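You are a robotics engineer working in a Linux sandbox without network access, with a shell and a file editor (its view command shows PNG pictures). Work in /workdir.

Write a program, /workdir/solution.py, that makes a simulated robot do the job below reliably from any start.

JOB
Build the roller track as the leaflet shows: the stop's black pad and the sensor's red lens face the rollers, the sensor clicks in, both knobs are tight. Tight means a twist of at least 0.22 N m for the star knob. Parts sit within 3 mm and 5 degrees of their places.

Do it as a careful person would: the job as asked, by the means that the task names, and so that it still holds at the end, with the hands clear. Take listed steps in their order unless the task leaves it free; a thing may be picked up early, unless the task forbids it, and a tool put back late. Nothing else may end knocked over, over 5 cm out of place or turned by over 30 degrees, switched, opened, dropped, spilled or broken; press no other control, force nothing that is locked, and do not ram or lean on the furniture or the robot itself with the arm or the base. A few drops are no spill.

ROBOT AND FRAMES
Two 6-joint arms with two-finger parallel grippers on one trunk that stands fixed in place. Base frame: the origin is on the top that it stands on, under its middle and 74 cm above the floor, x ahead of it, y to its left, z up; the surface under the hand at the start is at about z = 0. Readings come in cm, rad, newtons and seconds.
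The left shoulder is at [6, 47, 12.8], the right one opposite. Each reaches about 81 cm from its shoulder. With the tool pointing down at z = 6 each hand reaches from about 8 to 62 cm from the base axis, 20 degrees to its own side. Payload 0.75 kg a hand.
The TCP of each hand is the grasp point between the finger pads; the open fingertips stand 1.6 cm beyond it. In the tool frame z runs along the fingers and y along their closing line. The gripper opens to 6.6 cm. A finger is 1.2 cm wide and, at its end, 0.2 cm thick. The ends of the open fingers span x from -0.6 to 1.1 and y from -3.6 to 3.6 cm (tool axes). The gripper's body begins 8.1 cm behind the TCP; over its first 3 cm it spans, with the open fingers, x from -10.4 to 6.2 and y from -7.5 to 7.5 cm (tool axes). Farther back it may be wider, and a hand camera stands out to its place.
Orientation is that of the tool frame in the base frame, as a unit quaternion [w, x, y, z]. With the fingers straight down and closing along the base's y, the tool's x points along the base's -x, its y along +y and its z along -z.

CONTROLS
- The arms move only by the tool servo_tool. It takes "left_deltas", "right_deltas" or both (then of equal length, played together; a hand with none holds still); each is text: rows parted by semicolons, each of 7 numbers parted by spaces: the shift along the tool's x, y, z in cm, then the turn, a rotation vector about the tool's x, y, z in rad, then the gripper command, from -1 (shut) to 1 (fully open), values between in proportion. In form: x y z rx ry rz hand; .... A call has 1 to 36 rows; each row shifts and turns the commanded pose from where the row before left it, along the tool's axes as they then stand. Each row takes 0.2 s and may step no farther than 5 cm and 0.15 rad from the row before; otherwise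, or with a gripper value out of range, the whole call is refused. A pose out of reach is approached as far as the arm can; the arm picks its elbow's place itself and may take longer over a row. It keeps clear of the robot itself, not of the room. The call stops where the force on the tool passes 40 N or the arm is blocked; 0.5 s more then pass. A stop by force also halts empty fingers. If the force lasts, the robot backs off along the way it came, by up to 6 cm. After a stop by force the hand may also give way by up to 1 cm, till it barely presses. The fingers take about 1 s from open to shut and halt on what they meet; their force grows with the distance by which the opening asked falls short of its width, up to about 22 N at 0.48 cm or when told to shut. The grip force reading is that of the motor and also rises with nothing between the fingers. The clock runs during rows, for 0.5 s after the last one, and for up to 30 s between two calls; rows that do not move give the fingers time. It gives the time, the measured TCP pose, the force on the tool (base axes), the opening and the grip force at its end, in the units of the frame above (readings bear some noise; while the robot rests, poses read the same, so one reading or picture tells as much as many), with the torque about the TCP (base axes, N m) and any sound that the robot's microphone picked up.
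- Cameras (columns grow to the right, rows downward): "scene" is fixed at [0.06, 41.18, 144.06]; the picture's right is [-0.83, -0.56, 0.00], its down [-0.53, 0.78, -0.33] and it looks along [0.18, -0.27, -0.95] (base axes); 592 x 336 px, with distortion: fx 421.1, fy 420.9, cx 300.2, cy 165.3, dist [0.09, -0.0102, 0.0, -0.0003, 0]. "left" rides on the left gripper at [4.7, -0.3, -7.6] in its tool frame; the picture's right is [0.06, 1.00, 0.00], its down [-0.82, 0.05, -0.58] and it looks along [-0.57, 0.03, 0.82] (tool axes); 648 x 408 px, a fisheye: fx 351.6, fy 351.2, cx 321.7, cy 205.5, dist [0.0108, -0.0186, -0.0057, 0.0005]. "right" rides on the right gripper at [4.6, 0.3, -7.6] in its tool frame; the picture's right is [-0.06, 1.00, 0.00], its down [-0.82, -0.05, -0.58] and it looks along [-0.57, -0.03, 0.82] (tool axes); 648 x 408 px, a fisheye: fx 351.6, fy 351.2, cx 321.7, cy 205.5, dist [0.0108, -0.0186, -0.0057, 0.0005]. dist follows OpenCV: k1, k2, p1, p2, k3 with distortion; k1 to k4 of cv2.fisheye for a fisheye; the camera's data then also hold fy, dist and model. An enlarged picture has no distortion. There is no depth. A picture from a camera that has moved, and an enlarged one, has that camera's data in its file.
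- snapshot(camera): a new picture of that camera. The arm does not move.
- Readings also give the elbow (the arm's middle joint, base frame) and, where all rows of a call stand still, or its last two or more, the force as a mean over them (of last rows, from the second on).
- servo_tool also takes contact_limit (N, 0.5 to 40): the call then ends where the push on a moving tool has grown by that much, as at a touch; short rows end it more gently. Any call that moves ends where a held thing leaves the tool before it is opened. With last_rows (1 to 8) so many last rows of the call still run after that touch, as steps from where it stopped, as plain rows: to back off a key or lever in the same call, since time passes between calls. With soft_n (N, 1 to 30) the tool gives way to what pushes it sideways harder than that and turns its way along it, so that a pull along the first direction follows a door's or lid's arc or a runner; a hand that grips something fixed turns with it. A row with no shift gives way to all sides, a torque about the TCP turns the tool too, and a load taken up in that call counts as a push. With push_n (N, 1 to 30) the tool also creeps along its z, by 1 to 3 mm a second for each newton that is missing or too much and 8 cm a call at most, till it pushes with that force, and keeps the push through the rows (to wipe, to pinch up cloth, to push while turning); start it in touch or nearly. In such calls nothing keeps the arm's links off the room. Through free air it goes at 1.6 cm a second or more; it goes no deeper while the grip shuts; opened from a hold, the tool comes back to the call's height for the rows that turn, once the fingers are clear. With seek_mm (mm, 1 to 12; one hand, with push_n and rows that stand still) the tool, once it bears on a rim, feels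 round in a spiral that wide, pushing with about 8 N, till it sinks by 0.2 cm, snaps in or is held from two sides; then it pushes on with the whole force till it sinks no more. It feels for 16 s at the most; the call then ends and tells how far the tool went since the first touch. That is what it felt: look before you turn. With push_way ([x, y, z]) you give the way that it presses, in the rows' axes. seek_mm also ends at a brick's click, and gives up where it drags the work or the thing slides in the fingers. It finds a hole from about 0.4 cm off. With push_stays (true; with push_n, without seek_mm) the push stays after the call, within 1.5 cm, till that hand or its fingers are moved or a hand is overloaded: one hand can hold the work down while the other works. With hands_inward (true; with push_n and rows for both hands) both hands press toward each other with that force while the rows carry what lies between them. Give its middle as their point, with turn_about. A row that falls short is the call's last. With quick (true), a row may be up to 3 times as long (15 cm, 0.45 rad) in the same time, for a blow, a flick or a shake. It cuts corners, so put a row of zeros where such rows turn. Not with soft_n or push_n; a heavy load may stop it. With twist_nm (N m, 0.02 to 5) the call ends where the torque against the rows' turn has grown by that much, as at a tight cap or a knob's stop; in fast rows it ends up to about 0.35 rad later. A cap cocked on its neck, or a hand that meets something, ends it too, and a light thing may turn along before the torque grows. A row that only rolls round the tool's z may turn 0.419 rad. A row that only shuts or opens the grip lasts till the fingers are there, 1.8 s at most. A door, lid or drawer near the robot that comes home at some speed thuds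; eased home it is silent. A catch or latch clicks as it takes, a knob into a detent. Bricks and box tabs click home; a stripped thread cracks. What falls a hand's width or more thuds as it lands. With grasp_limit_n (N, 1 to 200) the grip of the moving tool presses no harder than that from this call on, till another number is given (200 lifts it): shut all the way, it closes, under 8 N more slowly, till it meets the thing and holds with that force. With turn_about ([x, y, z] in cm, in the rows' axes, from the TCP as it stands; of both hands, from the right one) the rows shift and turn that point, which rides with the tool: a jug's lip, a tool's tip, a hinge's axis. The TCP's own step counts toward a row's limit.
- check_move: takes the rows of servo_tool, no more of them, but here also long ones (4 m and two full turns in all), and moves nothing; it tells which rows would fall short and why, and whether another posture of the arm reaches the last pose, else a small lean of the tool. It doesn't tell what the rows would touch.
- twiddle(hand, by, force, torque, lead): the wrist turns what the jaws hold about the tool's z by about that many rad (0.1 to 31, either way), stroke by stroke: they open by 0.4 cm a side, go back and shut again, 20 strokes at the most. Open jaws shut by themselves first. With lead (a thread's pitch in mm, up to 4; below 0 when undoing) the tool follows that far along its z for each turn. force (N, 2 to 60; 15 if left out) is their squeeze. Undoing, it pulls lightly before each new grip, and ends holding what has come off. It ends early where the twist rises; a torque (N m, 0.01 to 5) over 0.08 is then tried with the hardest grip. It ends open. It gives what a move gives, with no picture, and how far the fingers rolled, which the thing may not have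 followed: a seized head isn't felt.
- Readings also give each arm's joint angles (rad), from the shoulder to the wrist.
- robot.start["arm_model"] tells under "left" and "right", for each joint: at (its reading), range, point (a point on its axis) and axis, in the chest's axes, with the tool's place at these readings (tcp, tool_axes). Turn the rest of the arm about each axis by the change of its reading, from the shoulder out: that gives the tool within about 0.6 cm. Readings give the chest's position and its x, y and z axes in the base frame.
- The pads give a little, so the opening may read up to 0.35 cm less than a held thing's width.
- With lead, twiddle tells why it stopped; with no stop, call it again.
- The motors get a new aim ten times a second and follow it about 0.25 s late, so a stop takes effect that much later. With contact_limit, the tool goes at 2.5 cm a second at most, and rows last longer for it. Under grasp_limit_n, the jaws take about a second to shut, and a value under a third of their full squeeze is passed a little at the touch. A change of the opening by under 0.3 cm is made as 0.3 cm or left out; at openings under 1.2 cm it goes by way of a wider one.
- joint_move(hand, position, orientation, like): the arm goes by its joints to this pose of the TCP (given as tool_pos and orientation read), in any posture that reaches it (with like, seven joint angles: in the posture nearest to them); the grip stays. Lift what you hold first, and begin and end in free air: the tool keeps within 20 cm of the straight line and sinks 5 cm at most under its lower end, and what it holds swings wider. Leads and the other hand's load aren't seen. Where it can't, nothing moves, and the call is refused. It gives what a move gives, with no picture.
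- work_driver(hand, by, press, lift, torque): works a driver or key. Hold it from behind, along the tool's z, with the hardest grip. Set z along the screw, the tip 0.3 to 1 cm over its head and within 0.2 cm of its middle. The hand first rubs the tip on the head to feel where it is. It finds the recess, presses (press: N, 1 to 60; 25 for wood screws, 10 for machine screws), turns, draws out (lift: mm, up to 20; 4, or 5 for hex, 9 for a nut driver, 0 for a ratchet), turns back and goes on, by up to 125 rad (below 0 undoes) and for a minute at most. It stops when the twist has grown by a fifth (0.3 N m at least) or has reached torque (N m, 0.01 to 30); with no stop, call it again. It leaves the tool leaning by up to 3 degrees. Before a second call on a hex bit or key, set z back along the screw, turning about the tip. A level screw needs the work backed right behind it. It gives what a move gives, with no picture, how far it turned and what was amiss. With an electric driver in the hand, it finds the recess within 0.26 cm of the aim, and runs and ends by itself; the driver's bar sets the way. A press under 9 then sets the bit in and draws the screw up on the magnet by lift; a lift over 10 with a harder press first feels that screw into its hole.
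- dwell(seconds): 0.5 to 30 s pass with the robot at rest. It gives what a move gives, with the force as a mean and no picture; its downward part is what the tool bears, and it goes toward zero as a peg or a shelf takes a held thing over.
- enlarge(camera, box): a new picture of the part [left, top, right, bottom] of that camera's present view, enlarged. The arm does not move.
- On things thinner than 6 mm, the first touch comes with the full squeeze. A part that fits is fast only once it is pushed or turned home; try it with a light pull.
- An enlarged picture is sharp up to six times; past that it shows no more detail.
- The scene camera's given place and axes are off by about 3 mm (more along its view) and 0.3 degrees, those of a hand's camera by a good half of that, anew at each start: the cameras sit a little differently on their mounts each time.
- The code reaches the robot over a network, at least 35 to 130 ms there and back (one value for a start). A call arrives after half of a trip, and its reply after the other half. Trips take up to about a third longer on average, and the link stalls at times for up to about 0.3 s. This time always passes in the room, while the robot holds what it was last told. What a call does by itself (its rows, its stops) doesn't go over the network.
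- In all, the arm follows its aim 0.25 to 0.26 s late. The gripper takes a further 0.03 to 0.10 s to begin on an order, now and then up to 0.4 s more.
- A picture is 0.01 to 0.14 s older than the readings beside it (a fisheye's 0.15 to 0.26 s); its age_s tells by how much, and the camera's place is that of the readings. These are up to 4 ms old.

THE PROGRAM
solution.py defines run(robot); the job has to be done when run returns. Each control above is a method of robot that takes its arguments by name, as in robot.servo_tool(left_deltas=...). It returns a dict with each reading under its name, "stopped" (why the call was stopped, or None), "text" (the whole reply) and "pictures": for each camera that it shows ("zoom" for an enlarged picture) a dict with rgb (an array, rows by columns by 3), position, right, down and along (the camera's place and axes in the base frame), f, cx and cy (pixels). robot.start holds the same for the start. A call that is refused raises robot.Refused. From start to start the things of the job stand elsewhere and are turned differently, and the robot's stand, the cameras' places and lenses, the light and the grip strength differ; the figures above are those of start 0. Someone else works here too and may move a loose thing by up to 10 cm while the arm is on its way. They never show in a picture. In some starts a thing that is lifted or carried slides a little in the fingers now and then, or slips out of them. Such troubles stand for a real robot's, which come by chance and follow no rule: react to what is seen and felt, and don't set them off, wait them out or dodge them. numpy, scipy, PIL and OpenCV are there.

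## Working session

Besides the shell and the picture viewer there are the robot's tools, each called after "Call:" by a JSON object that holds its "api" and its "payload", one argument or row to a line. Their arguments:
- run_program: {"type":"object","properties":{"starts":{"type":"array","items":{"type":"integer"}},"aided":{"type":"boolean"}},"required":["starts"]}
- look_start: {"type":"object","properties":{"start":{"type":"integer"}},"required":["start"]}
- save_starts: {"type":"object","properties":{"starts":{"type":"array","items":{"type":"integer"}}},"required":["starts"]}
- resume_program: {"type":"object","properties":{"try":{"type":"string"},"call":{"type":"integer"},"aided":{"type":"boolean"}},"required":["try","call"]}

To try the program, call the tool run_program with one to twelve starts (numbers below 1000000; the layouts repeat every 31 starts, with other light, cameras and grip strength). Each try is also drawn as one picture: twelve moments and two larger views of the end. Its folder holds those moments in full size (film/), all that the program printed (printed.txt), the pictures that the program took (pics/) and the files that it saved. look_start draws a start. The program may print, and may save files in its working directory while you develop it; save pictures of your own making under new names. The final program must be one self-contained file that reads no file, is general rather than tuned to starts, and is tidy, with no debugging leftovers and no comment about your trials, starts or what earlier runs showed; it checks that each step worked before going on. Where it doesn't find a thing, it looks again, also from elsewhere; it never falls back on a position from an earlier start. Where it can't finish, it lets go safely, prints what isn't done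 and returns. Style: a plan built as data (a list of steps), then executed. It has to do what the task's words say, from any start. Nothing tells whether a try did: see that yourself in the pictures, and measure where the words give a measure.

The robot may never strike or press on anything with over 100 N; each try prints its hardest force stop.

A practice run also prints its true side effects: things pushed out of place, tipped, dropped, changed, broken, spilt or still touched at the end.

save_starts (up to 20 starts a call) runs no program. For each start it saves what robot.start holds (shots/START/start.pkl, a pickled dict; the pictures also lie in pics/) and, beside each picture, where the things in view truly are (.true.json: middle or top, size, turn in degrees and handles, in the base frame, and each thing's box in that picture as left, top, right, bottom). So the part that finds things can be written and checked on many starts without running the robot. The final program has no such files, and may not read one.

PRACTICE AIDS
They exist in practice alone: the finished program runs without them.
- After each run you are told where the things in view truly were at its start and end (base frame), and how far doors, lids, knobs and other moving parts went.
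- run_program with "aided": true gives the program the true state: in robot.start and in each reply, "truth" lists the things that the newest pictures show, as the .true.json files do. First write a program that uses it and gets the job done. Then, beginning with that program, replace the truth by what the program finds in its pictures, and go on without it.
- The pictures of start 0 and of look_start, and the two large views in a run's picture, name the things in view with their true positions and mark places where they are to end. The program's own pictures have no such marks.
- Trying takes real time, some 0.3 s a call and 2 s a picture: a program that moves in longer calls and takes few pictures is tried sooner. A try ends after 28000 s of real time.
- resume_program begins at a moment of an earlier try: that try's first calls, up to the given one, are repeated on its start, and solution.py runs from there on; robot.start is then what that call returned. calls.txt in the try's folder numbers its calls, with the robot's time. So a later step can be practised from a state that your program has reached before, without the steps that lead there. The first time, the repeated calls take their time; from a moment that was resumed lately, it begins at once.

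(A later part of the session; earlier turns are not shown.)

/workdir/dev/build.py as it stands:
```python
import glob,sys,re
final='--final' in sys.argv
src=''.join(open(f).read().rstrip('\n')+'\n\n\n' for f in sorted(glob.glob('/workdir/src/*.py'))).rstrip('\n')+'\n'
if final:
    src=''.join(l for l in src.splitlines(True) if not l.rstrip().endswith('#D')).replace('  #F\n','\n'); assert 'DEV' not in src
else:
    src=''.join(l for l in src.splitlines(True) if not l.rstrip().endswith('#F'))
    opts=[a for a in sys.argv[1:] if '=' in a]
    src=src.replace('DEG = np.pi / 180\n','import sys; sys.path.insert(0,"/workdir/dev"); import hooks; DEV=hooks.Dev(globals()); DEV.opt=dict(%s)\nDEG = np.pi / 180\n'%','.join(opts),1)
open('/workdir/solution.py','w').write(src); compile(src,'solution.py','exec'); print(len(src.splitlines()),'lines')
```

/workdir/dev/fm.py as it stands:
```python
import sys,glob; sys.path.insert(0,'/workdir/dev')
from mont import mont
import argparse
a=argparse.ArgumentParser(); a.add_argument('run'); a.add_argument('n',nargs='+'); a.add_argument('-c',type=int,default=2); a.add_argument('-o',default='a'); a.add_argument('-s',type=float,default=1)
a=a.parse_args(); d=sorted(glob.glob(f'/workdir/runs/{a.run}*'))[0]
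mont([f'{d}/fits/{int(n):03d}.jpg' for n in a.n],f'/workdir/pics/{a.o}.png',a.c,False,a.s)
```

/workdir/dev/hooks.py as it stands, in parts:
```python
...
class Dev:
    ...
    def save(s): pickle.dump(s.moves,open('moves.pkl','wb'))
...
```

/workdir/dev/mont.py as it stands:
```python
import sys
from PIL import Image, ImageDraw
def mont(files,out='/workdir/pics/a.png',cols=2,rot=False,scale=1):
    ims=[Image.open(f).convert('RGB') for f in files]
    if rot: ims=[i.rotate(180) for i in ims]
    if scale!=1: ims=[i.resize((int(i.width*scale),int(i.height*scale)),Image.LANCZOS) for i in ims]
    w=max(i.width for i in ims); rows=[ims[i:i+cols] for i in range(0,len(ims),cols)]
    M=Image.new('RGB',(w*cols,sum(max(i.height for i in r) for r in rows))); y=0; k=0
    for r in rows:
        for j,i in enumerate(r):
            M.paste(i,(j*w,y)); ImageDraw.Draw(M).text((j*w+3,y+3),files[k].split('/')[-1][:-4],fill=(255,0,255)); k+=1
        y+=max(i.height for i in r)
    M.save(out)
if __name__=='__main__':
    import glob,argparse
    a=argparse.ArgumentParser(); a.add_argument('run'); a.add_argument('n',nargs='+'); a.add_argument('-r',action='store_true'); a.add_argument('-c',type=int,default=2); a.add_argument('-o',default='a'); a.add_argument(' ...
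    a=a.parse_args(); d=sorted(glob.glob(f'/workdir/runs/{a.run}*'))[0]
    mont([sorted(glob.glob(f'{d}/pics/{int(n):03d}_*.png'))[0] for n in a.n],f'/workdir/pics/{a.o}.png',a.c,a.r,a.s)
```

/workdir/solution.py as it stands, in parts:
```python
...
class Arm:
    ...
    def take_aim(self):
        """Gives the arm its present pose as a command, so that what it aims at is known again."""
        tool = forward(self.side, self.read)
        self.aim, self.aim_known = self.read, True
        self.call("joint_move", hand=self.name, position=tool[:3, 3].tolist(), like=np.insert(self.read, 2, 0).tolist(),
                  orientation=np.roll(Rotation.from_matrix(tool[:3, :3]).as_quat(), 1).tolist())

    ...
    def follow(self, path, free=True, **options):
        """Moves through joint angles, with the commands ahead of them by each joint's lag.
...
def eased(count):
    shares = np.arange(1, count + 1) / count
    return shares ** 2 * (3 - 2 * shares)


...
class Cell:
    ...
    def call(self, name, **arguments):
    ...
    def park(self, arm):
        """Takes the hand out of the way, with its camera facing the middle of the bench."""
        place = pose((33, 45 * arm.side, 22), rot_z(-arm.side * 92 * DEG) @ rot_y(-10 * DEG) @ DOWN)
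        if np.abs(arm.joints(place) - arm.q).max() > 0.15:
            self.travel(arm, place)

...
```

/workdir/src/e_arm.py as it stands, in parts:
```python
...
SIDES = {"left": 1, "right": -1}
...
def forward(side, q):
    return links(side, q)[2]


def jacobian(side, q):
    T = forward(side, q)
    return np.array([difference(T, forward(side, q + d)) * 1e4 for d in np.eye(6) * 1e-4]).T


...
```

View /workdir/pics/a.png

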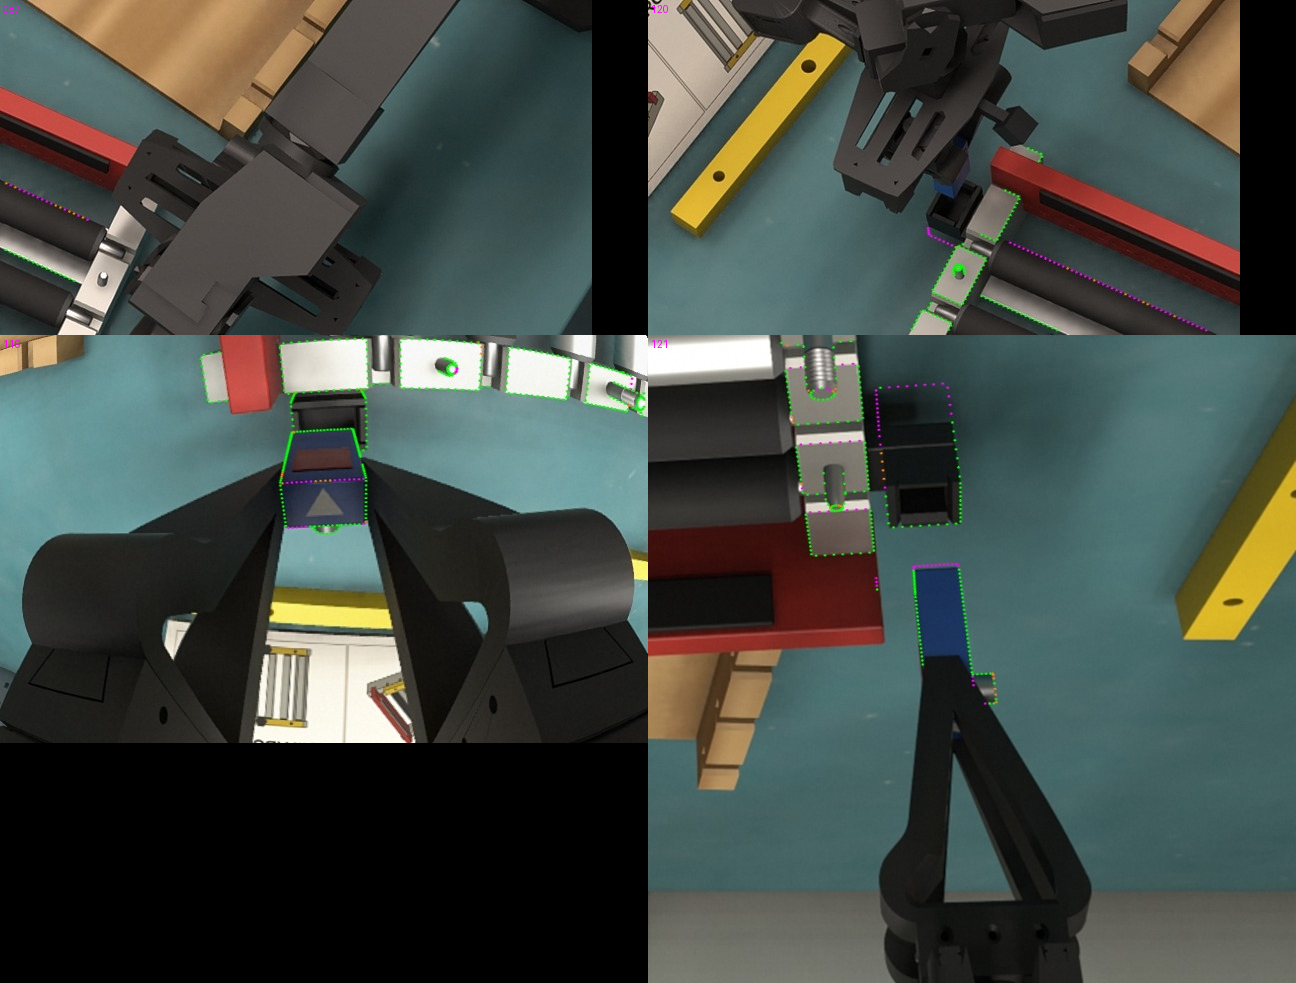

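```bash
cd /workdir && python3 dev/fm.py 021_start1 34 35 39 40 -c 2; awk -F'|' '$1>=140 && $1<=207' runs/021_start5/dev.log | cut -c1-250 | head -90
```

```text
140|280 fit#40  left  x0.9 frame m0.97 n48 d0.02/0.0 e[-0.52  0.02 -0.  ] ; cradle m0.93 n122 d0.03/0.1 e[-0.57  0.02  0.01] ; steel roller m0.95 n134 d0.02/0.1 e[-0.62 -0.02 -0.03] ; guide rail m0.54 n64 d0.01/0.1 e[-0.41  0.03 -0.01]
140|280 shade 1.37
141|282 GRIP steel roller 2.2 [-0.1   0.05  0.12 -0.04  0.13 -0.61]
143|285 plan steel roller [('left', 196, '0', [36.0, 17.0]), ('left', 196, '0', [31.0, 7.0])]
143|285 travel left [31.5   6.9   7.12] routes [-0.84  0.15] 1.52 1.34
144|288   >> servo_tool {} stopped in row 9 (left hand): the held thing left the tool; the commanded pose is now the measured one stopped in row 9 (left hand): the held thing left the tool; the commanded pose is now the measured one
144|288 SETBACK the steel roller has slipped out
144|288 ==== STEP steel roller in slot 1 4
147|292 travel left [30.99 13.43 22.9 ] routes [0.5] 2.50 2.50
150|297 travel left [33. 45. 22.] routes [0.5] 2.50 2.50
151|301 travel right [28.46  0.58 20.14] routes [0.5] 2.50 2.50
154|308 shade 1.07
155|308 fit#41 no right z x1.9 steel roller m0.20 n191 d0.22/0.9 e[ 0.56  1.82 -0.6 ]
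155|308 travel right [ 33. -45.  22.] routes [0.5] 2.50 2.50
158|316 shade 0.98
159|316 fit#42 no scene z x2.1 steel roller m0.34 n108 d0.51/0.1 e[ 0.56  1.82 -0.6 ]
159|316 travel left [27.16 34.36 34.64] routes [0.5] 2.50 2.50
162|321 shade 0.77
163|321 fit#43 no left z x2.8 steel roller m0.32 n138 d0.45/0.4 e[ 0.56  1.82 -0.6 ]
163|321 travel left [33. 45. 22.] routes [0.5] 2.50 2.50
164|326 travel right [ 27.26 -34.29  34.36] routes [0.5] 2.50 2.50
167|331 travel right [ 33. -45.  22.] routes [0.5] 2.50 2.50
168|336 travel left [38.93 36.12 33.09] routes [0.5] 2.50 2.50
171|341 travel left [33. 45. 22.] routes [0.5] 2.50 2.50
172|346 travel right [ 39.09 -36.05  32.84] routes [0.5] 2.50 2.50
175|352 travel right [ 33. -45.  22.] routes [0.5] 2.50 2.50
176|357 travel left [38.96 19.48 30.54] routes [0.5] 2.50 2.50
179|362 travel left [33. 45. 22.] routes [0.5] 2.50 2.50
180|366 travel right [ 39.12 -19.34  30.32] routes [0.5] 2.50 2.50
183|370 travel right [ 33. -45.  22.] routes [0.5] 2.50 2.50
184|374 travel left [26.5  50.11 34.64] routes [0.5] 2.50 2.50
187|380 travel left [33. 45. 22.] routes [0.5] 2.50 2.50
188|385 travel right [ 26.24 -48.09  34.36] routes [0.5] 2.50 2.50
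191|392 travel right [ 33. -45.  22.] routes [0.5] 2.50 2.50
192|398 travel left [24.42 15.41 33.09] routes [0.5] 2.50 2.50
195|403 shade 0.99
196|403 fit#44 no left z x2.2 steel roller m0.38 n173 d0.34/0.7 e[ 0.56  1.82 -0.6 ]
196|403 travel left [33. 45. 22.] routes [0.5] 2.50 2.50
197|408 travel right [ 24.5  -15.26  32.84] routes [0.5] 2.50 2.50
200|414 shade 1.11
201|414 fit#45 no right z x2.5 steel roller m0.29 n187 d0.52/0.4 e[ 0.56  1.82 -0.6 ]
202|414 shade 1.01
203|414 fit#46 no scene z x1.6 steel roller m0.33 n110 d0.26/0.2 e[ 0.56  1.82 -0.6 ]
203|414 travel right [ 33. -45.  22.] routes [0.5] 2.50 2.50
206|420 shade 0.98
207|420 fit#47 no scene z x2.1 steel roller m0.33 n108 d0.51/0.1 e[ 0.56  1.82 -0.6 ]
207|420 sweep scene steel roller 0.68 [33.5 15.5]
207|420 shade 1.42
207|420 fit#48  scene z x0.2 steel roller m0.76 n106 d0.19/0.1 e[-1.7   0.7  -1.65]
207|420 SETBACK no way is seen to bring the steel roller to its place
207|420 ==== STEP steel roller in slot 1 5
207|420 SETBACK no way is seen to bring the steel roller to its place
207|420 ==== STEP steel roller in slot 1 6
207|420 SETBACK no way is seen to bring the steel roller to its place
207|420 ==== STEP steel roller in slot 1 7
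207|420 SETBACK no way is seen to bring the steel roller to its place
207|420 ==== STEP hands clear 0
207|420 left off [-0.02 -0.46  0.86  0.09  0.26 -0.84] sd [0.13 0.19 0.29 0.09 0.16 0.22] sag [ 0.09 -0.48 -0.71  0.03  0.02  0.24] fr [0.24 0.43 0.68 0.16 0.25 0.35]
207|420 right off [ 0.31 -0.2   0.07 -0.4   0.74 -1.54] sd [0.16 0.2  0.28 0.11 0.18 0.27] sag [-0.35 -0.73 -0.31  0.33 -0.2  -0.32] fr [0.39 0.23 0.51 0.21 0.11 0.42]
207|420    frame [31.6  -6.88  3.26] -94 e[-0.52  0.02 -0.  ]
207|420    cradle [35.51 22.22  1.3 ] 93 e[-0.59 -0.08  0.  ]
207|420    cradle [ 33.35 -34.84   1.3 ] 94 e[-0.35  0.06 -0.  ]
207|420    brake roller [35.55 22.23  2.2 ] 93 e[-0.55 -0.07  0.  ]
207|420    brake roller [ 33.35 -34.82   2.2 ] 94 e[-0.35 -0.02 -0.  ]
207|420    steel roller [33.56 15.32  1.15] 90 e[-1.64  0.52 -1.65]
207|420    steel roller [35.26 27.83  2.2 ] 93 e[-0.64 -0.07  0.  ]
207|420    steel roller [ 33.69 -40.42   2.2 ] 94 e[-0.41 -0.02 -0.  ]
207|420    steel roller [ 32.98 -29.23   2.2 ] 94 e[-0.42 -0.03 -0.  ]
207|420    leaflet [67.44  3.76 13.25] -2 
207|420    bench [16.83 -5.07 49.99] 0 
207|420    guide rail [53.99 11.15  0.79] 89 e[-0.41  0.05 -0.01]
207|420    guide rail [ 50.35 -25.69   0.78] 91 e[-0.45  0.11 -0.02]
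207|420    end stop [ 28.97 -57.39   2.5 ] 78 e[-0.13  0.31  0.  ]
207|420    sensor [ 63.88 -34.4    1.  ] 50 e[-0.42  0.1  -0.  ]
207|420    star knob [35.86 36.25  1.25] 2 e[-0.54  0.05 -0.05]
207|420    star knob [17.12 33.99  1.25] 29 e[-0.58  0.09 -0.05]
207|420 real 474s cpu 168s pics 71
```

View /workdir/pics/a.png

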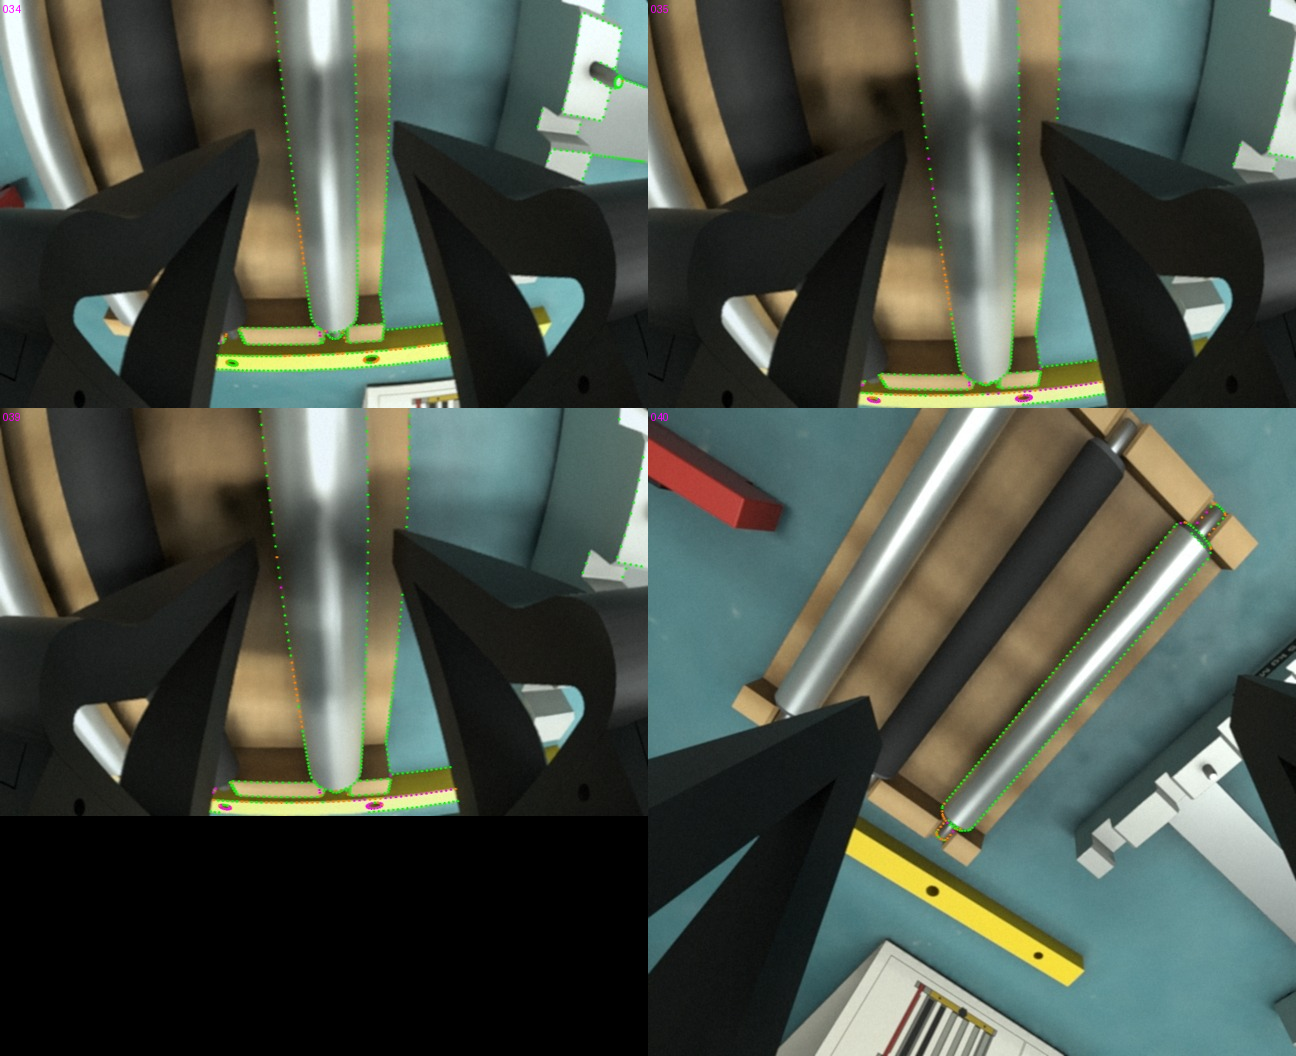

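```bash
cd /workdir && awk -F'|' '$1>=272 && $1<=332' runs/021_start13/dev.log | cut -c1-260 | sed -E "s/'push_way': \[[^]]*\]//" | head -64
```

```text
274|456 sort sensor ['29.6/0.88', '19.4/0.74']
274|456 fit#76  right  x1.2 sensor m0.88 n63 d0.45/0.1 e[ 0.21  0.08 -0.  ]
275|457 travel right [ 61.67 -33.57   4.06] routes [0.15] 2.50 1.51
278|460 fit#77  right  x2.5 sensor m0.86 n87 d0.23/0.3 e[-0.02 -0.27 -0.  ]
279|462 settled 0.13
280|463 settled 0.12
282|464 fit#78  right  x2.1 sensor m0.94 n106 d0.18/0.2 e[ 0.07 -0.12 -0.01]
283|466 GRIP sensor 2.1 [-0.28 -0.09 -0.06  0.24 -0.51  0.5 ]
285|469 plan sensor [('right', 40, '0', [66.0, -30.0]), ('right', 40, '11', [18.0, -17.0])]
285|469 travel right [ 18.66 -18.54   9.1 ] routes [-0.61 -0.39 -0.11 -0.09 -0.11 -0.11 -0.24 -0.24 -0.23] 2.50 1.28
289|483 fit#79  right  x1.4 sensor m0.87 n104 d0.15/1.1 e[ 0.17 -0.14 -0.06] ; frame m0.82 n249 d0.14/0.1 e[ 0.2  -0.04  0.04]
290|483 fit#80  scene z x1.3 sensor m0.78 n47 d0.07/0.2 e[ 0.21 -0.18  0.08] ; frame m0.93 n229 d0.09/0.1 e[ 0.14 -0.08  0.04]
291|483 fit#81  left z x1.6 sensor m0.77 n84 d0.08/0.2 e[ 0.21 -0.16  0.04] ; frame m0.81 n176 d0.07/0.1 e[ 0.17 -0.09  0.04]
291|483 inhand [-1.6  -0.01  3.57] [-100.07   99.12  -42.75] sd [0.03 0.04 0.04 0.28 0.29 0.46]
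298|491 settled 0.21
299|493 gate 1.2 [ 0.01 -0.01  0.53  0.14  0.18 -0.05] [ 1.  -0.2  1.4]
300|497 pressed 15 [-0.02 -0.4   0.03 -1.21  0.18 -0.2 ] [0.2 0.8 6.7]
301|502 pressed 22 [-0.04 -0.66 -0.3  -2.17  0.61 -0.03] [ -4.  -13.7  24.2]
302|505   >> servo_tool {'push_n': 30, } stopped in row 11 (right hand): the force on the tool passed its limit at 41 N (the readings are from after the stop); the commanded pose is now the measured one stops so far: 1, th
302|505 pressed 30 [-0.09 -1.13 -1.12 -3.54  1.15  0.24] [-0.5 -2.1  2.9]
302|505 SETBACK the sensor does not click in
302|505 ==== STEP sensor clicked in 1
303|506   >> servo_tool {} None stops so far: 1, the hardest at 41 N
304|508   >> servo_tool {} None stops so far: 1, the hardest at 41 N
304|508 plan sensor [('right', 40, '0', [19.0, -16.0]), ('right', 40, '11', [18.0, -17.0])]
305|509   >> joint_move {'hand': 'right', 'position': [19.089961495738756, -17.819985725596013, 9.099845145396397], 'like': [0.7724050345240387, -0.23511486563846795, 0.0, 2.615364098250756, 1.4623518067584902, 0.6331839364348065, 1.096], 'orientation': [-0.31
305|509 travel right [ 18.61 -18.51   9.05] routes [0.04] 1.07 1.28
306|510   >> servo_tool {} None stops so far: 1, the hardest at 41 N
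307|512   >> dwell {'seconds': 0.5} None stops so far: 1, the hardest at 41 N
308|512 fit#82  right  x3.9 sensor m0.50 n104 d0.55/3.7 e[ 0.11  0.57 -1.18] ; frame m0.82 n250 d0.03/0.0 e[ 0.18 -0.1   0.04]
309|512 fit#83  scene z x1.1 sensor m0.36 n42 d0.09/0.1 e[ 0.13  0.56 -0.68] ; frame m0.93 n238 d0.08/0.0 e[ 0.15 -0.09  0.04]
310|512 fit#84  left z x0.8 sensor m0.18 n84 d0.05/0.1 e[ 0.14  0.57 -0.68] ; frame m0.82 n173 d0.02/0.0 e[ 0.16 -0.08  0.04]
310|512 inhand [-1.13  0.01  3.31] [-102.7   101.33  -39.9 ] sd [0.02 0.05 0.07 0.39 0.29 0.38]
311|514   >> servo_tool {} None stops so far: 1, the hardest at 41 N
312|515   >> servo_tool {} None stops so far: 1, the hardest at 41 N
313|516   >> servo_tool {} None stops so far: 1, the hardest at 41 N
313|516 settled 0.06
314|518   >> servo_tool {} None stops so far: 1, the hardest at 41 N
314|518 gate 1.2 [-0.1  -0.11  0.55 -0.13 -0.01  0.07] [0.2 1.1 2.3]
315|522   >> servo_tool {'push_n': 15, } None stops so far: 1, the hardest at 41 N
315|522 pressed 15 [-0.11 -0.81  0.1  -1.89  0.04 -0.11] [-1.6  2.1 13.4]
316|527   >> servo_tool {'push_n': 22, } None stops so far: 1, the hardest at 41 N
316|527 pressed 22 [-0.1  -1.4  -0.7  -3.28  0.52  0.24] [-2.   3.  20.9]
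317|528   >> servo_tool {'push_n': 30, } stopped in row 3 (right hand): the force on the tool passed its limit at 47 N (the readings are from after the stop); the commanded pose is now the measured one stops so far: 2, the
317|528 pressed 30 [-0.09 -1.43 -0.68 -3.91  0.65  0.29] [ 0.3 -2.4  2.8]
317|528 SETBACK the sensor does not click in
317|528 ==== STEP sensor clicked in 2
318|530   >> servo_tool {} None stops so far: 2, the hardest at 47 N
319|532   >> servo_tool {} None stops so far: 2, the hardest at 47 N
320|533   >> servo_tool {} None stops so far: 2, the hardest at 47 N
320|533 plan sensor [('right', 40, '0', [18.0, -16.0]), ('right', 40, '10', [18.0, -17.0])]
321|534   >> joint_move {'hand': 'right', 'position': [18.739963784229086, -17.51997553975322, 10.979959197443367], 'like': [0.8111387586782687, -0.29857674026285363, 0.0, 2.549652441711888, 1.210438646086294, 0.6325564802755106, 1.403], 'orientation': [-0.303
321|534 travel right [ 18.55 -18.41   8.64] routes [-0.27 -0.27 -0.09 -0.1  -0.09 -0.09 -0.27 -0.27 -0.27] 1.15 1.28
322|539   >> servo_tool {} None stops so far: 2, the hardest at 47 N
323|540   >> dwell {'seconds': 0.5} None stops so far: 2, the hardest at 47 N
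324|540 fit#85  right  x1.9 sensor m0.35 n111 d0.35/1.2 e[ 0.22  0.17 -1.36] ; frame m0.80 n254 d0.04/0.0 e[ 0.16 -0.07  0.04]
324|540 fit#86  right  x2.6 sensor m0.41 n70 d1.64/8.7 e[ 0.21  0.17 -1.37]
324|540 SETBACK the sensor is not seen in the fingers
324|540 ==== STEP sensor clicked in 3
324|540 plan sensor [('right', 40, '0', [19.0, -17.0]), ('right', 40, '10', [18.0, -17.0])]
324|540 travel right [ 18.57 -18.39   8.63] routes [0.15] 1.56 1.28
325|542   >> servo_tool {} None stops so far: 2, the hardest at 47 N
326|543   >> dwell {'seconds': 0.5} None stops so far: 2, the hardest at 47 N
327|543 fit#87  right  x3.4 sensor m0.39 n126 d1.48/24.7 e[ 0.2   0.17 -1.4 ] ; frame m0.90 n235 d0.00/0.1 e[ 0.18 -0.06  0.04]
```

```bash
cd /workdir && python3 dev/fm.py 021_start13 79 81 82 84 -c 2; grep -h -E "gate 1.2 |pressed|inhand.*sensor" runs/021_start{15,6}/dev.log | cut -c1-200; grep -B12 "gate 1.2 " runs/021_start15/dev.log runs/021_start6/dev.log | grep -E "inhand|plan" | cut -c1-200
```

```text
321|562 gate 1.2 [ 0.01 -0.06  0.45  0.13 -0.02 -0.06] [-0.2  0.1  1.5]
322|566 pressed 15 [ 0.    0.01 -0.    0.06  0.61 -0.04] [ 6.1  1.7 16.4]
333|553 gate 1.2 [ 0.02 -0.02  0.52 -0.23 -0.16 -0.1 ] [ 0.5 -0.4  2.5]
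334|558 pressed 15 [ 0.04 -0.05  0.09 -0.43 -0.47 -0.07] [-4.2  2.7 15.2]
335|562 pressed 22 [ 0.03  0.01  0.   -0.43 -0.51 -0.03] [-6.3  5.3 22. ]
runs/021_start15/dev.log-310|541 plan sensor [('right', 40, '0', [41.0, -4.0]), ('right', 40, '5', [36.0, -17.0])]
runs/021_start15/dev.log-316|554 inhand [-1.57 -0.    3.41] [-103.38  103.26  -38.92] sd [0.03 0.04 0.04 0.24 0.35 0.34]
runs/021_start6/dev.log-324|537 plan sensor [('left', 40, '0', [12.0, -9.0]), ('left', 40, '0', [43.0, 19.0])]
runs/021_start6/dev.log-330|548 inhand [0.15 0.01 4.2 ] [127.08 127.42  -0.32] sd [0.02 0.04 0.05 0.3  0.23 0.39]
```

View /workdir/pics/a.png

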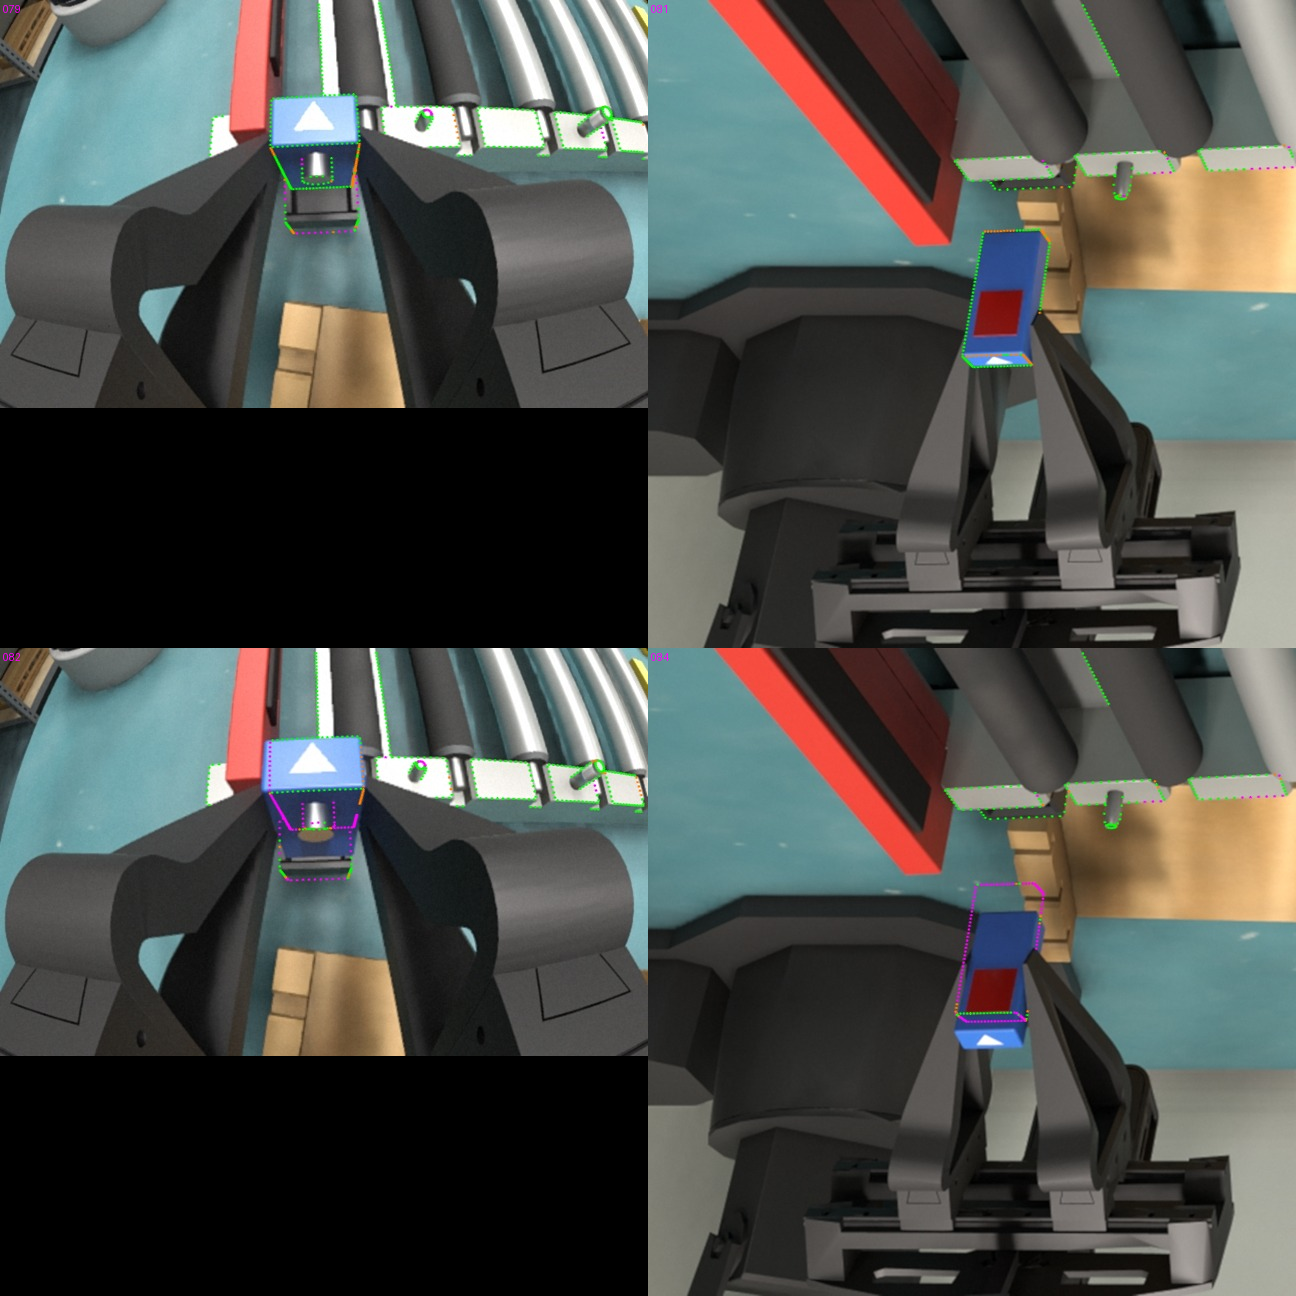

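```bash
cd /workdir && cat > /tmp/t.py <<'E'
exec(open('/workdir/dev/ld.py').read())
X=[];Y=[]
for f in glob.glob('runs/021*/moves.pkl')+glob.glob('runs/01[5-9]*/moves.pkl'):
    for name,goal,read,aim,way,run,free,held,F,calls in pickle.load(open(f,'rb')):
        s=SIDES[name]; T=forward(s,read); J=jacobian(s,read); Jv=T[:3,:3]@J[:3]
        if free and not held: X.append(aim-read); Y.append(Jv.T@F)
X=np.array(X); Y=np.array(Y); print(len(X))
# only force is stored: look at joints 0..2 against the main three
for j in range(3):
    x=X[:,j]; ok=np.abs(x)<0.05; A=np.c_[x[ok],np.ones(ok.sum())]; c=np.linalg.lstsq(A,Y[ok,j],rcond=None)[0]; print(j,c/100,np.corrcoef(x[ok],Y[ok,j])[0,1])
E
python3 /tmp/t.py; head -c 1500 runs/021_start13/calls.txt; ls runs/021_start13; python3 - <<'E'
import pickle
S=pickle.load(open('/workdir/shots/0/start.pkl','rb')); print(S.keys()); print(S['arm_model']['left'])
E
```

```text
935
0 [-20.23  -0.02] -0.4274413073478946
1 [-30.33  -0.4 ] -0.4621751215023264
2 [-81.69  -0.69] -0.6652492960664649
1 1.0 s joint_move
2 6.6 s servo_tool
3 7.4 s joint_move
4 13.0 s servo_tool
5 14.1 s dwell
6 14.2 s snapshot
7 15.1 s enlarge
8 21.1 s servo_tool
9 22.1 s dwell
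10 22.2 s snapshot
11 26.4 s servo_tool
12 27.5 s dwell
13 27.6 s snapshot
14 34.8 s servo_tool
15 35.8 s dwell
16 35.9 s snapshot
17 40.1 s servo_tool
18 41.1 s dwell
19 41.2 s snapshot
20 46.7 s servo_tool
21 51.4 s servo_tool
22 52.5 s dwell
23 52.5 s snapshot
24 56.7 s servo_tool
25 57.8 s dwell
26 57.9 s snapshot
27 62.7 s servo_tool
28 67.1 s servo_tool
29 68.2 s dwell
30 68.3 s snapshot
31 73.5 s servo_tool
32 74.6 s dwell
33 74.8 s snapshot
34 79.8 s servo_tool
35 80.9 s dwell
36 81.0 s snapshot
37 81.6 s enlarge
38 82.0 s enlarge
39 82.3 s enlarge
40 82.6 s enlarge
41 82.9 s enlarge
42 83.3 s enlarge
43 85.5 s enlarge
44 85.9 s enlarge
45 88.5 s enlarge
46 89.2 s enlarge
47 90.0 s enlarge
48 94.9 s servo_tool
49 96.0 s dwell
50 96.1 s snapshot
51 98.5 s enlarge
52 103.3 s servo_tool
53 107.6 s servo_tool
54 108.6 s dwell
55 108.7 s snapshot
56 109.5 s enlarge
57 114.9 s servo_tool
58 120.2 s servo_tool
59 121.2 s dwell
60 121.3 s snapshot
61 123.0 s servo_tool
62 124.8 s servo_tool
63 125.9 s dwell
64 126.0 s snapshot
65 127.8 s servo_tool
66 128.9 s dwell
67 129.0 s snapshot
68 130.6 s servo_tool
69 132.2 s servo_tool
70 133.8 s servo_tool
71 140.8 s servo_tool
72 141.9 s dwell
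73 142.0 s snapshot
74 142.3 s enlarge
75 142.5 s enlarge
76 144.0 s servo_tool
77 145.6 s servo_tool
78 146.8 s servo_tool
79 148.calls.txt
cp
dev.log
film
film.png
fits
moves.pkl
pics
printed.txt
solution.py
dict_keys(['stopped', 'text', 't', 'left_tool_pos', 'left_orientation', 'left_wrist_force', 'left_ft_torque', 'left_finger_gap', 'left_finger_force', 'left_joint angles', 'left_elbow', 'right_tool_pos', 'right_orientation', 'right_wrist_force', 'right_ft_torque', 'right_finger_gap', 'right_finger_force', 'right_joint angles', 'right_elbow', 'chest position', 'chest axes', 'pictures', 'arm_model'])
{'at': [0.91019, 0.33894, 0.0, 1.01386, 0.00017, 1.8113, 0.9046], 'range': [[-3.05433, 3.05433], [-1.81514, 1.22173], [0.0, 0.0], [0.03491, 3.10669], [-3.05433, 3.05433], [-1.8326, 2.19911], [-3.05433, 3.05433]], 'point': [[6.0, 47.0, -4.8], [6.0, 47.0, 0.0], [6.0, 47.0, 0.0], [15.56, 34.69, 26.32], [27.55, 19.27, 30.65], [33.54, 11.56, 32.81], [33.39, 11.75, 22.34]], 'axis': [[0.0, 0.0, -1.0], [0.7897, 0.6136, 0.0], [0.0, 0.0, 0.0], [0.7897, 0.6136, 0.0], [-0.599, 0.7709, -0.2164], [0.7897, 0.6135, -0.0001], [0.0138, -0.0175, 0.9998]], 'slides': [False, False, False, False, False, False, False], 'tcp': [33.27, 11.91, 12.84], 'tool_axes': [[-0.9999, 0.0048, 0.0131], [0.005, 0.9998, 0.0175], [-0.013, 0.0175, -0.9998]]}
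```

```bash
cd /workdir && awk -F'|' '$1>=116 && $1<=137' runs/021_start0/dev.log | cut -c1-260 | head -40; cat > dev/t_match.py <<'E'
import re,glob,sys,collections,numpy as np
R=collections.defaultdict(list)
for f in [f for a in sys.argv[1:] for f in glob.glob(f'/workdir/runs/{a}*/dev.log')]:
    for l in open(f):
        if 'fit#' not in l or ' no ' in l: continue
        cam='scene' if ' scene ' in l else 'zoom' if ' z x' in l else 'hand'
        for n,m,s in re.findall(r'([a-z][a-z ]+) m([\d.]+) n(\d+)',re.sub(r'.* x[\d.]+ ','',l)):
            if int(s)>5: R[n.strip(),cam].append((float(m),int(s)))
for k in sorted(R):
    a=np.array(R[k]); print(k,len(a),np.percentile(a[:,0],[0,2,10,50]).round(2),[tuple(x) for x in a[a[:,0]<.55].tolist()][:14])
E
python3 dev/t_match.py 021
```

```text
116|200 fit#43  left  x0.9 steel roller m0.86 n113 d0.14/0.2 e[-0.27  0.16 -0.  ] ; frame m0.90 n299 d0.01/0.1 e[-0.23  0.12 -0.01]
116|200 SEATED? steel roller [0.08 0.03 0.13] [-6.84 -0.03  3.28]
116|200 ==== STEP steel roller in slot 3 0
116|200 plan steel roller [('right', 147, '0', [27.0, -22.0]), ('right', 147, '0', [27.0, 8.0])]
116|200 travel left [33. 45. 22.] routes [0.5] 2.50 2.50
117|205 travel right [ 26.95 -21.52  13.98] routes [0.5] 2.50 2.50
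120|211 fit#44  right  x1.4 frame m0.97 n89 d0.13/0.1 e[-0.25  0.12 -0.01] ; cradle m0.93 n152 d0.07/0.1 e[-0.03  0.16 -0.  ] ; steel roller m0.93 n103 d0.13/0.1 e[-0.06  0.06 -0.  ]
120|211 shade 1.35
121|213 travel right [ 27.02 -21.48   5.78] routes [0.15] 2.50 1.61
124|216 fit#45  right  x0.7 frame m0.91 n46 d0.03/0.1 e[-0.27  0.14 -0.01] ; cradle m0.94 n131 d0.03/0.1 e[-0.01  0.16 -0.  ] ; steel roller m0.97 n132 d0.03/0.1 e[ 0.02  0.11 -0.  ]
124|216 shade 0.77
124|216 settled 0.21
125|218 settled 0.05
127|219 fit#46  right  x0.5 frame m0.83 n8 d0.02/0.0 e[-0.27  0.14 -0.01] ; cradle m0.96 n123 d0.01/0.1 e[-0.02  0.15 -0.  ] ; steel roller m0.97 n133 d0.01/0.1 e[ 0.   0.1 -0. ]
127|219 shade 0.56
127|219 SETBACK the steel roller is not where it was
127|219 ==== STEP steel roller in slot 3 1
128|221 travel right [ 33. -45.  22.] routes [-0.13  0.38] 2.38 2.50
131|228 shade 1.61
132|228 fit#47  scene z x0.3 steel roller m0.85 n104 d0.05/0.0 e[-0.03  0.05  0.  ]
132|228 plan steel roller [('right', 146, '0', [27.0, -22.0]), ('right', 146, '0', [27.0, 8.0])]
133|230 travel right [ 27.54 -21.56  13.98] routes [0.5] 2.50 2.50
136|237 fit#48  right  x1.1 frame m0.99 n60 d0.02/0.1 e[-0.26  0.14 -0.  ] ; cradle m0.93 n158 d0.21/0.1 e[-0.01  0.16 -0.  ] ; steel roller m0.83 n101 d0.23/0.1 e[-0.06  0.06 -0.  ]
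136|237 shade 1.28
137|239 travel right [ 27.33 -21.49   5.78] routes [0.15] 2.50 1.61
('bench', 'scene') 6 [0.88 0.89 0.91 0.96] []
('brake roller', 'hand') 40 [0.81 0.84 0.87 0.92] []
('brake roller', 'scene') 18 [0.79 0.82 0.87 0.88] []
('brake roller', 'zoom') 8 [0.74 0.75 0.79 0.9 ] []
('cradle', 'hand') 132 [0.58 0.68 0.85 0.92] []
('cradle', 'scene') 12 [0.72 0.73 0.75 0.77] []
('end stop', 'hand') 23 [0.7  0.74 0.87 0.96] []
('end stop', 'scene') 7 [0.77 0.77 0.78 0.89] []
('end stop', 'zoom') 6 [0.66 0.66 0.66 0.74] []
('frame', 'hand') 267 [0.1  0.62 0.82 0.91] [(0.5, 14.0), (0.41, 16.0), (0.1, 19.0), (0.14, 21.0), (0.11, 13.0)]
('frame', 'scene') 68 [0.44 0.48 0.49 0.93] [(0.48, 35.0), (0.48, 35.0), (0.49, 35.0), (0.48, 34.0), (0.48, 35.0), (0.48, 33.0), (0.48, 33.0), (0.44, 43.0)]
('frame', 'zoom') 46 [0.67 0.68 0.69 0.81] []
('guide rail', 'hand') 84 [0.39 0.42 0.5  0.84] [(0.49, 65.0), (0.5, 59.0), (0.41, 88.0), (0.54, 64.0), (0.47, 90.0), (0.51, 96.0), (0.46, 84.0), (0.44, 86.0), (0.5, 80.0), (0.49, 89.0), (0.43, 86.0), (0.39, 87.0)]
('guide rail', 'scene') 26 [0.81 0.87 0.94 0.98] []
('guide rail', 'zoom') 7 [0.83 0.83 0.84 0.86] []
('leaflet', 'scene') 6 [0.96 0.96 0.96 0.98] []
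('sensor', 'hand') 44 [0.35 0.38 0.53 0.88] [(0.5, 104.0), (0.35, 111.0), (0.41, 70.0), (0.39, 126.0), (0.4, 126.0)]
('sensor', 'scene') 11 [0.36 0.37 0.42 0.86] [(0.36, 42.0), (0.42, 21.0)]
('sensor', 'zoom') 7 [0.18 0.2  0.29 0.76] [(0.18, 84.0), (0.36, 69.0)]
('star knob', 'hand') 109 [0.73 0.74 0.77 0.89] []
('star knob', 'scene') 10 [0.83 0.84 0.86 0.89] []
('star knob', 'zoom') 5 [0.63 0.63 0.64 0.79] []
('steel roller', 'hand') 125 [0.69 0.71 0.81 0.88] []
('steel roller', 'scene') 37 [0.7  0.71 0.75 0.85] []
('steel roller', 'zoom') 22 [0.67 0.7  0.75 0.84] []
```

```bash
cd /workdir && python3 dev/build.py && cat >> solution.py <<'E'

def run(robot):
    cell=Cell(robot); rng=np.random.default_rng(0); D=[]
    for arm in cell.arms:
        arm.take_aim(); cell.park(arm); q0=arm.q
        for k in range(40):
            q=q0+rng.uniform(-1,1,6)*(.12,.1,.1,.2,.2,.2)
            arm.follow([arm.q+(q-arm.q)*s for s in eased(10)]); cell.call('dwell',seconds=0.5)
            T=forward(arm.side,arm.read); J=np.kron(np.eye(2),T[:3,:3])@jacobian(arm.side,arm.read)
            D.append(np.r_[arm.aim-arm.read,J.T@np.r_[arm.force/100,arm.torque]])
    D=np.array(D); np.save('k.npy',D)
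    for s in (slice(0,40),slice(40,80)):
        print([(round(np.polyfit(D[s,j],D[s,6+j],1)[0],1),round(np.corrcoef(D[s,j],D[s,6+j])[0,1],2)) for j in range(6)])
        print(np.abs(D[s,6:]).mean(0), np.degrees(D[s,:6].std(0)))
E
```

```text
1898 lines
```

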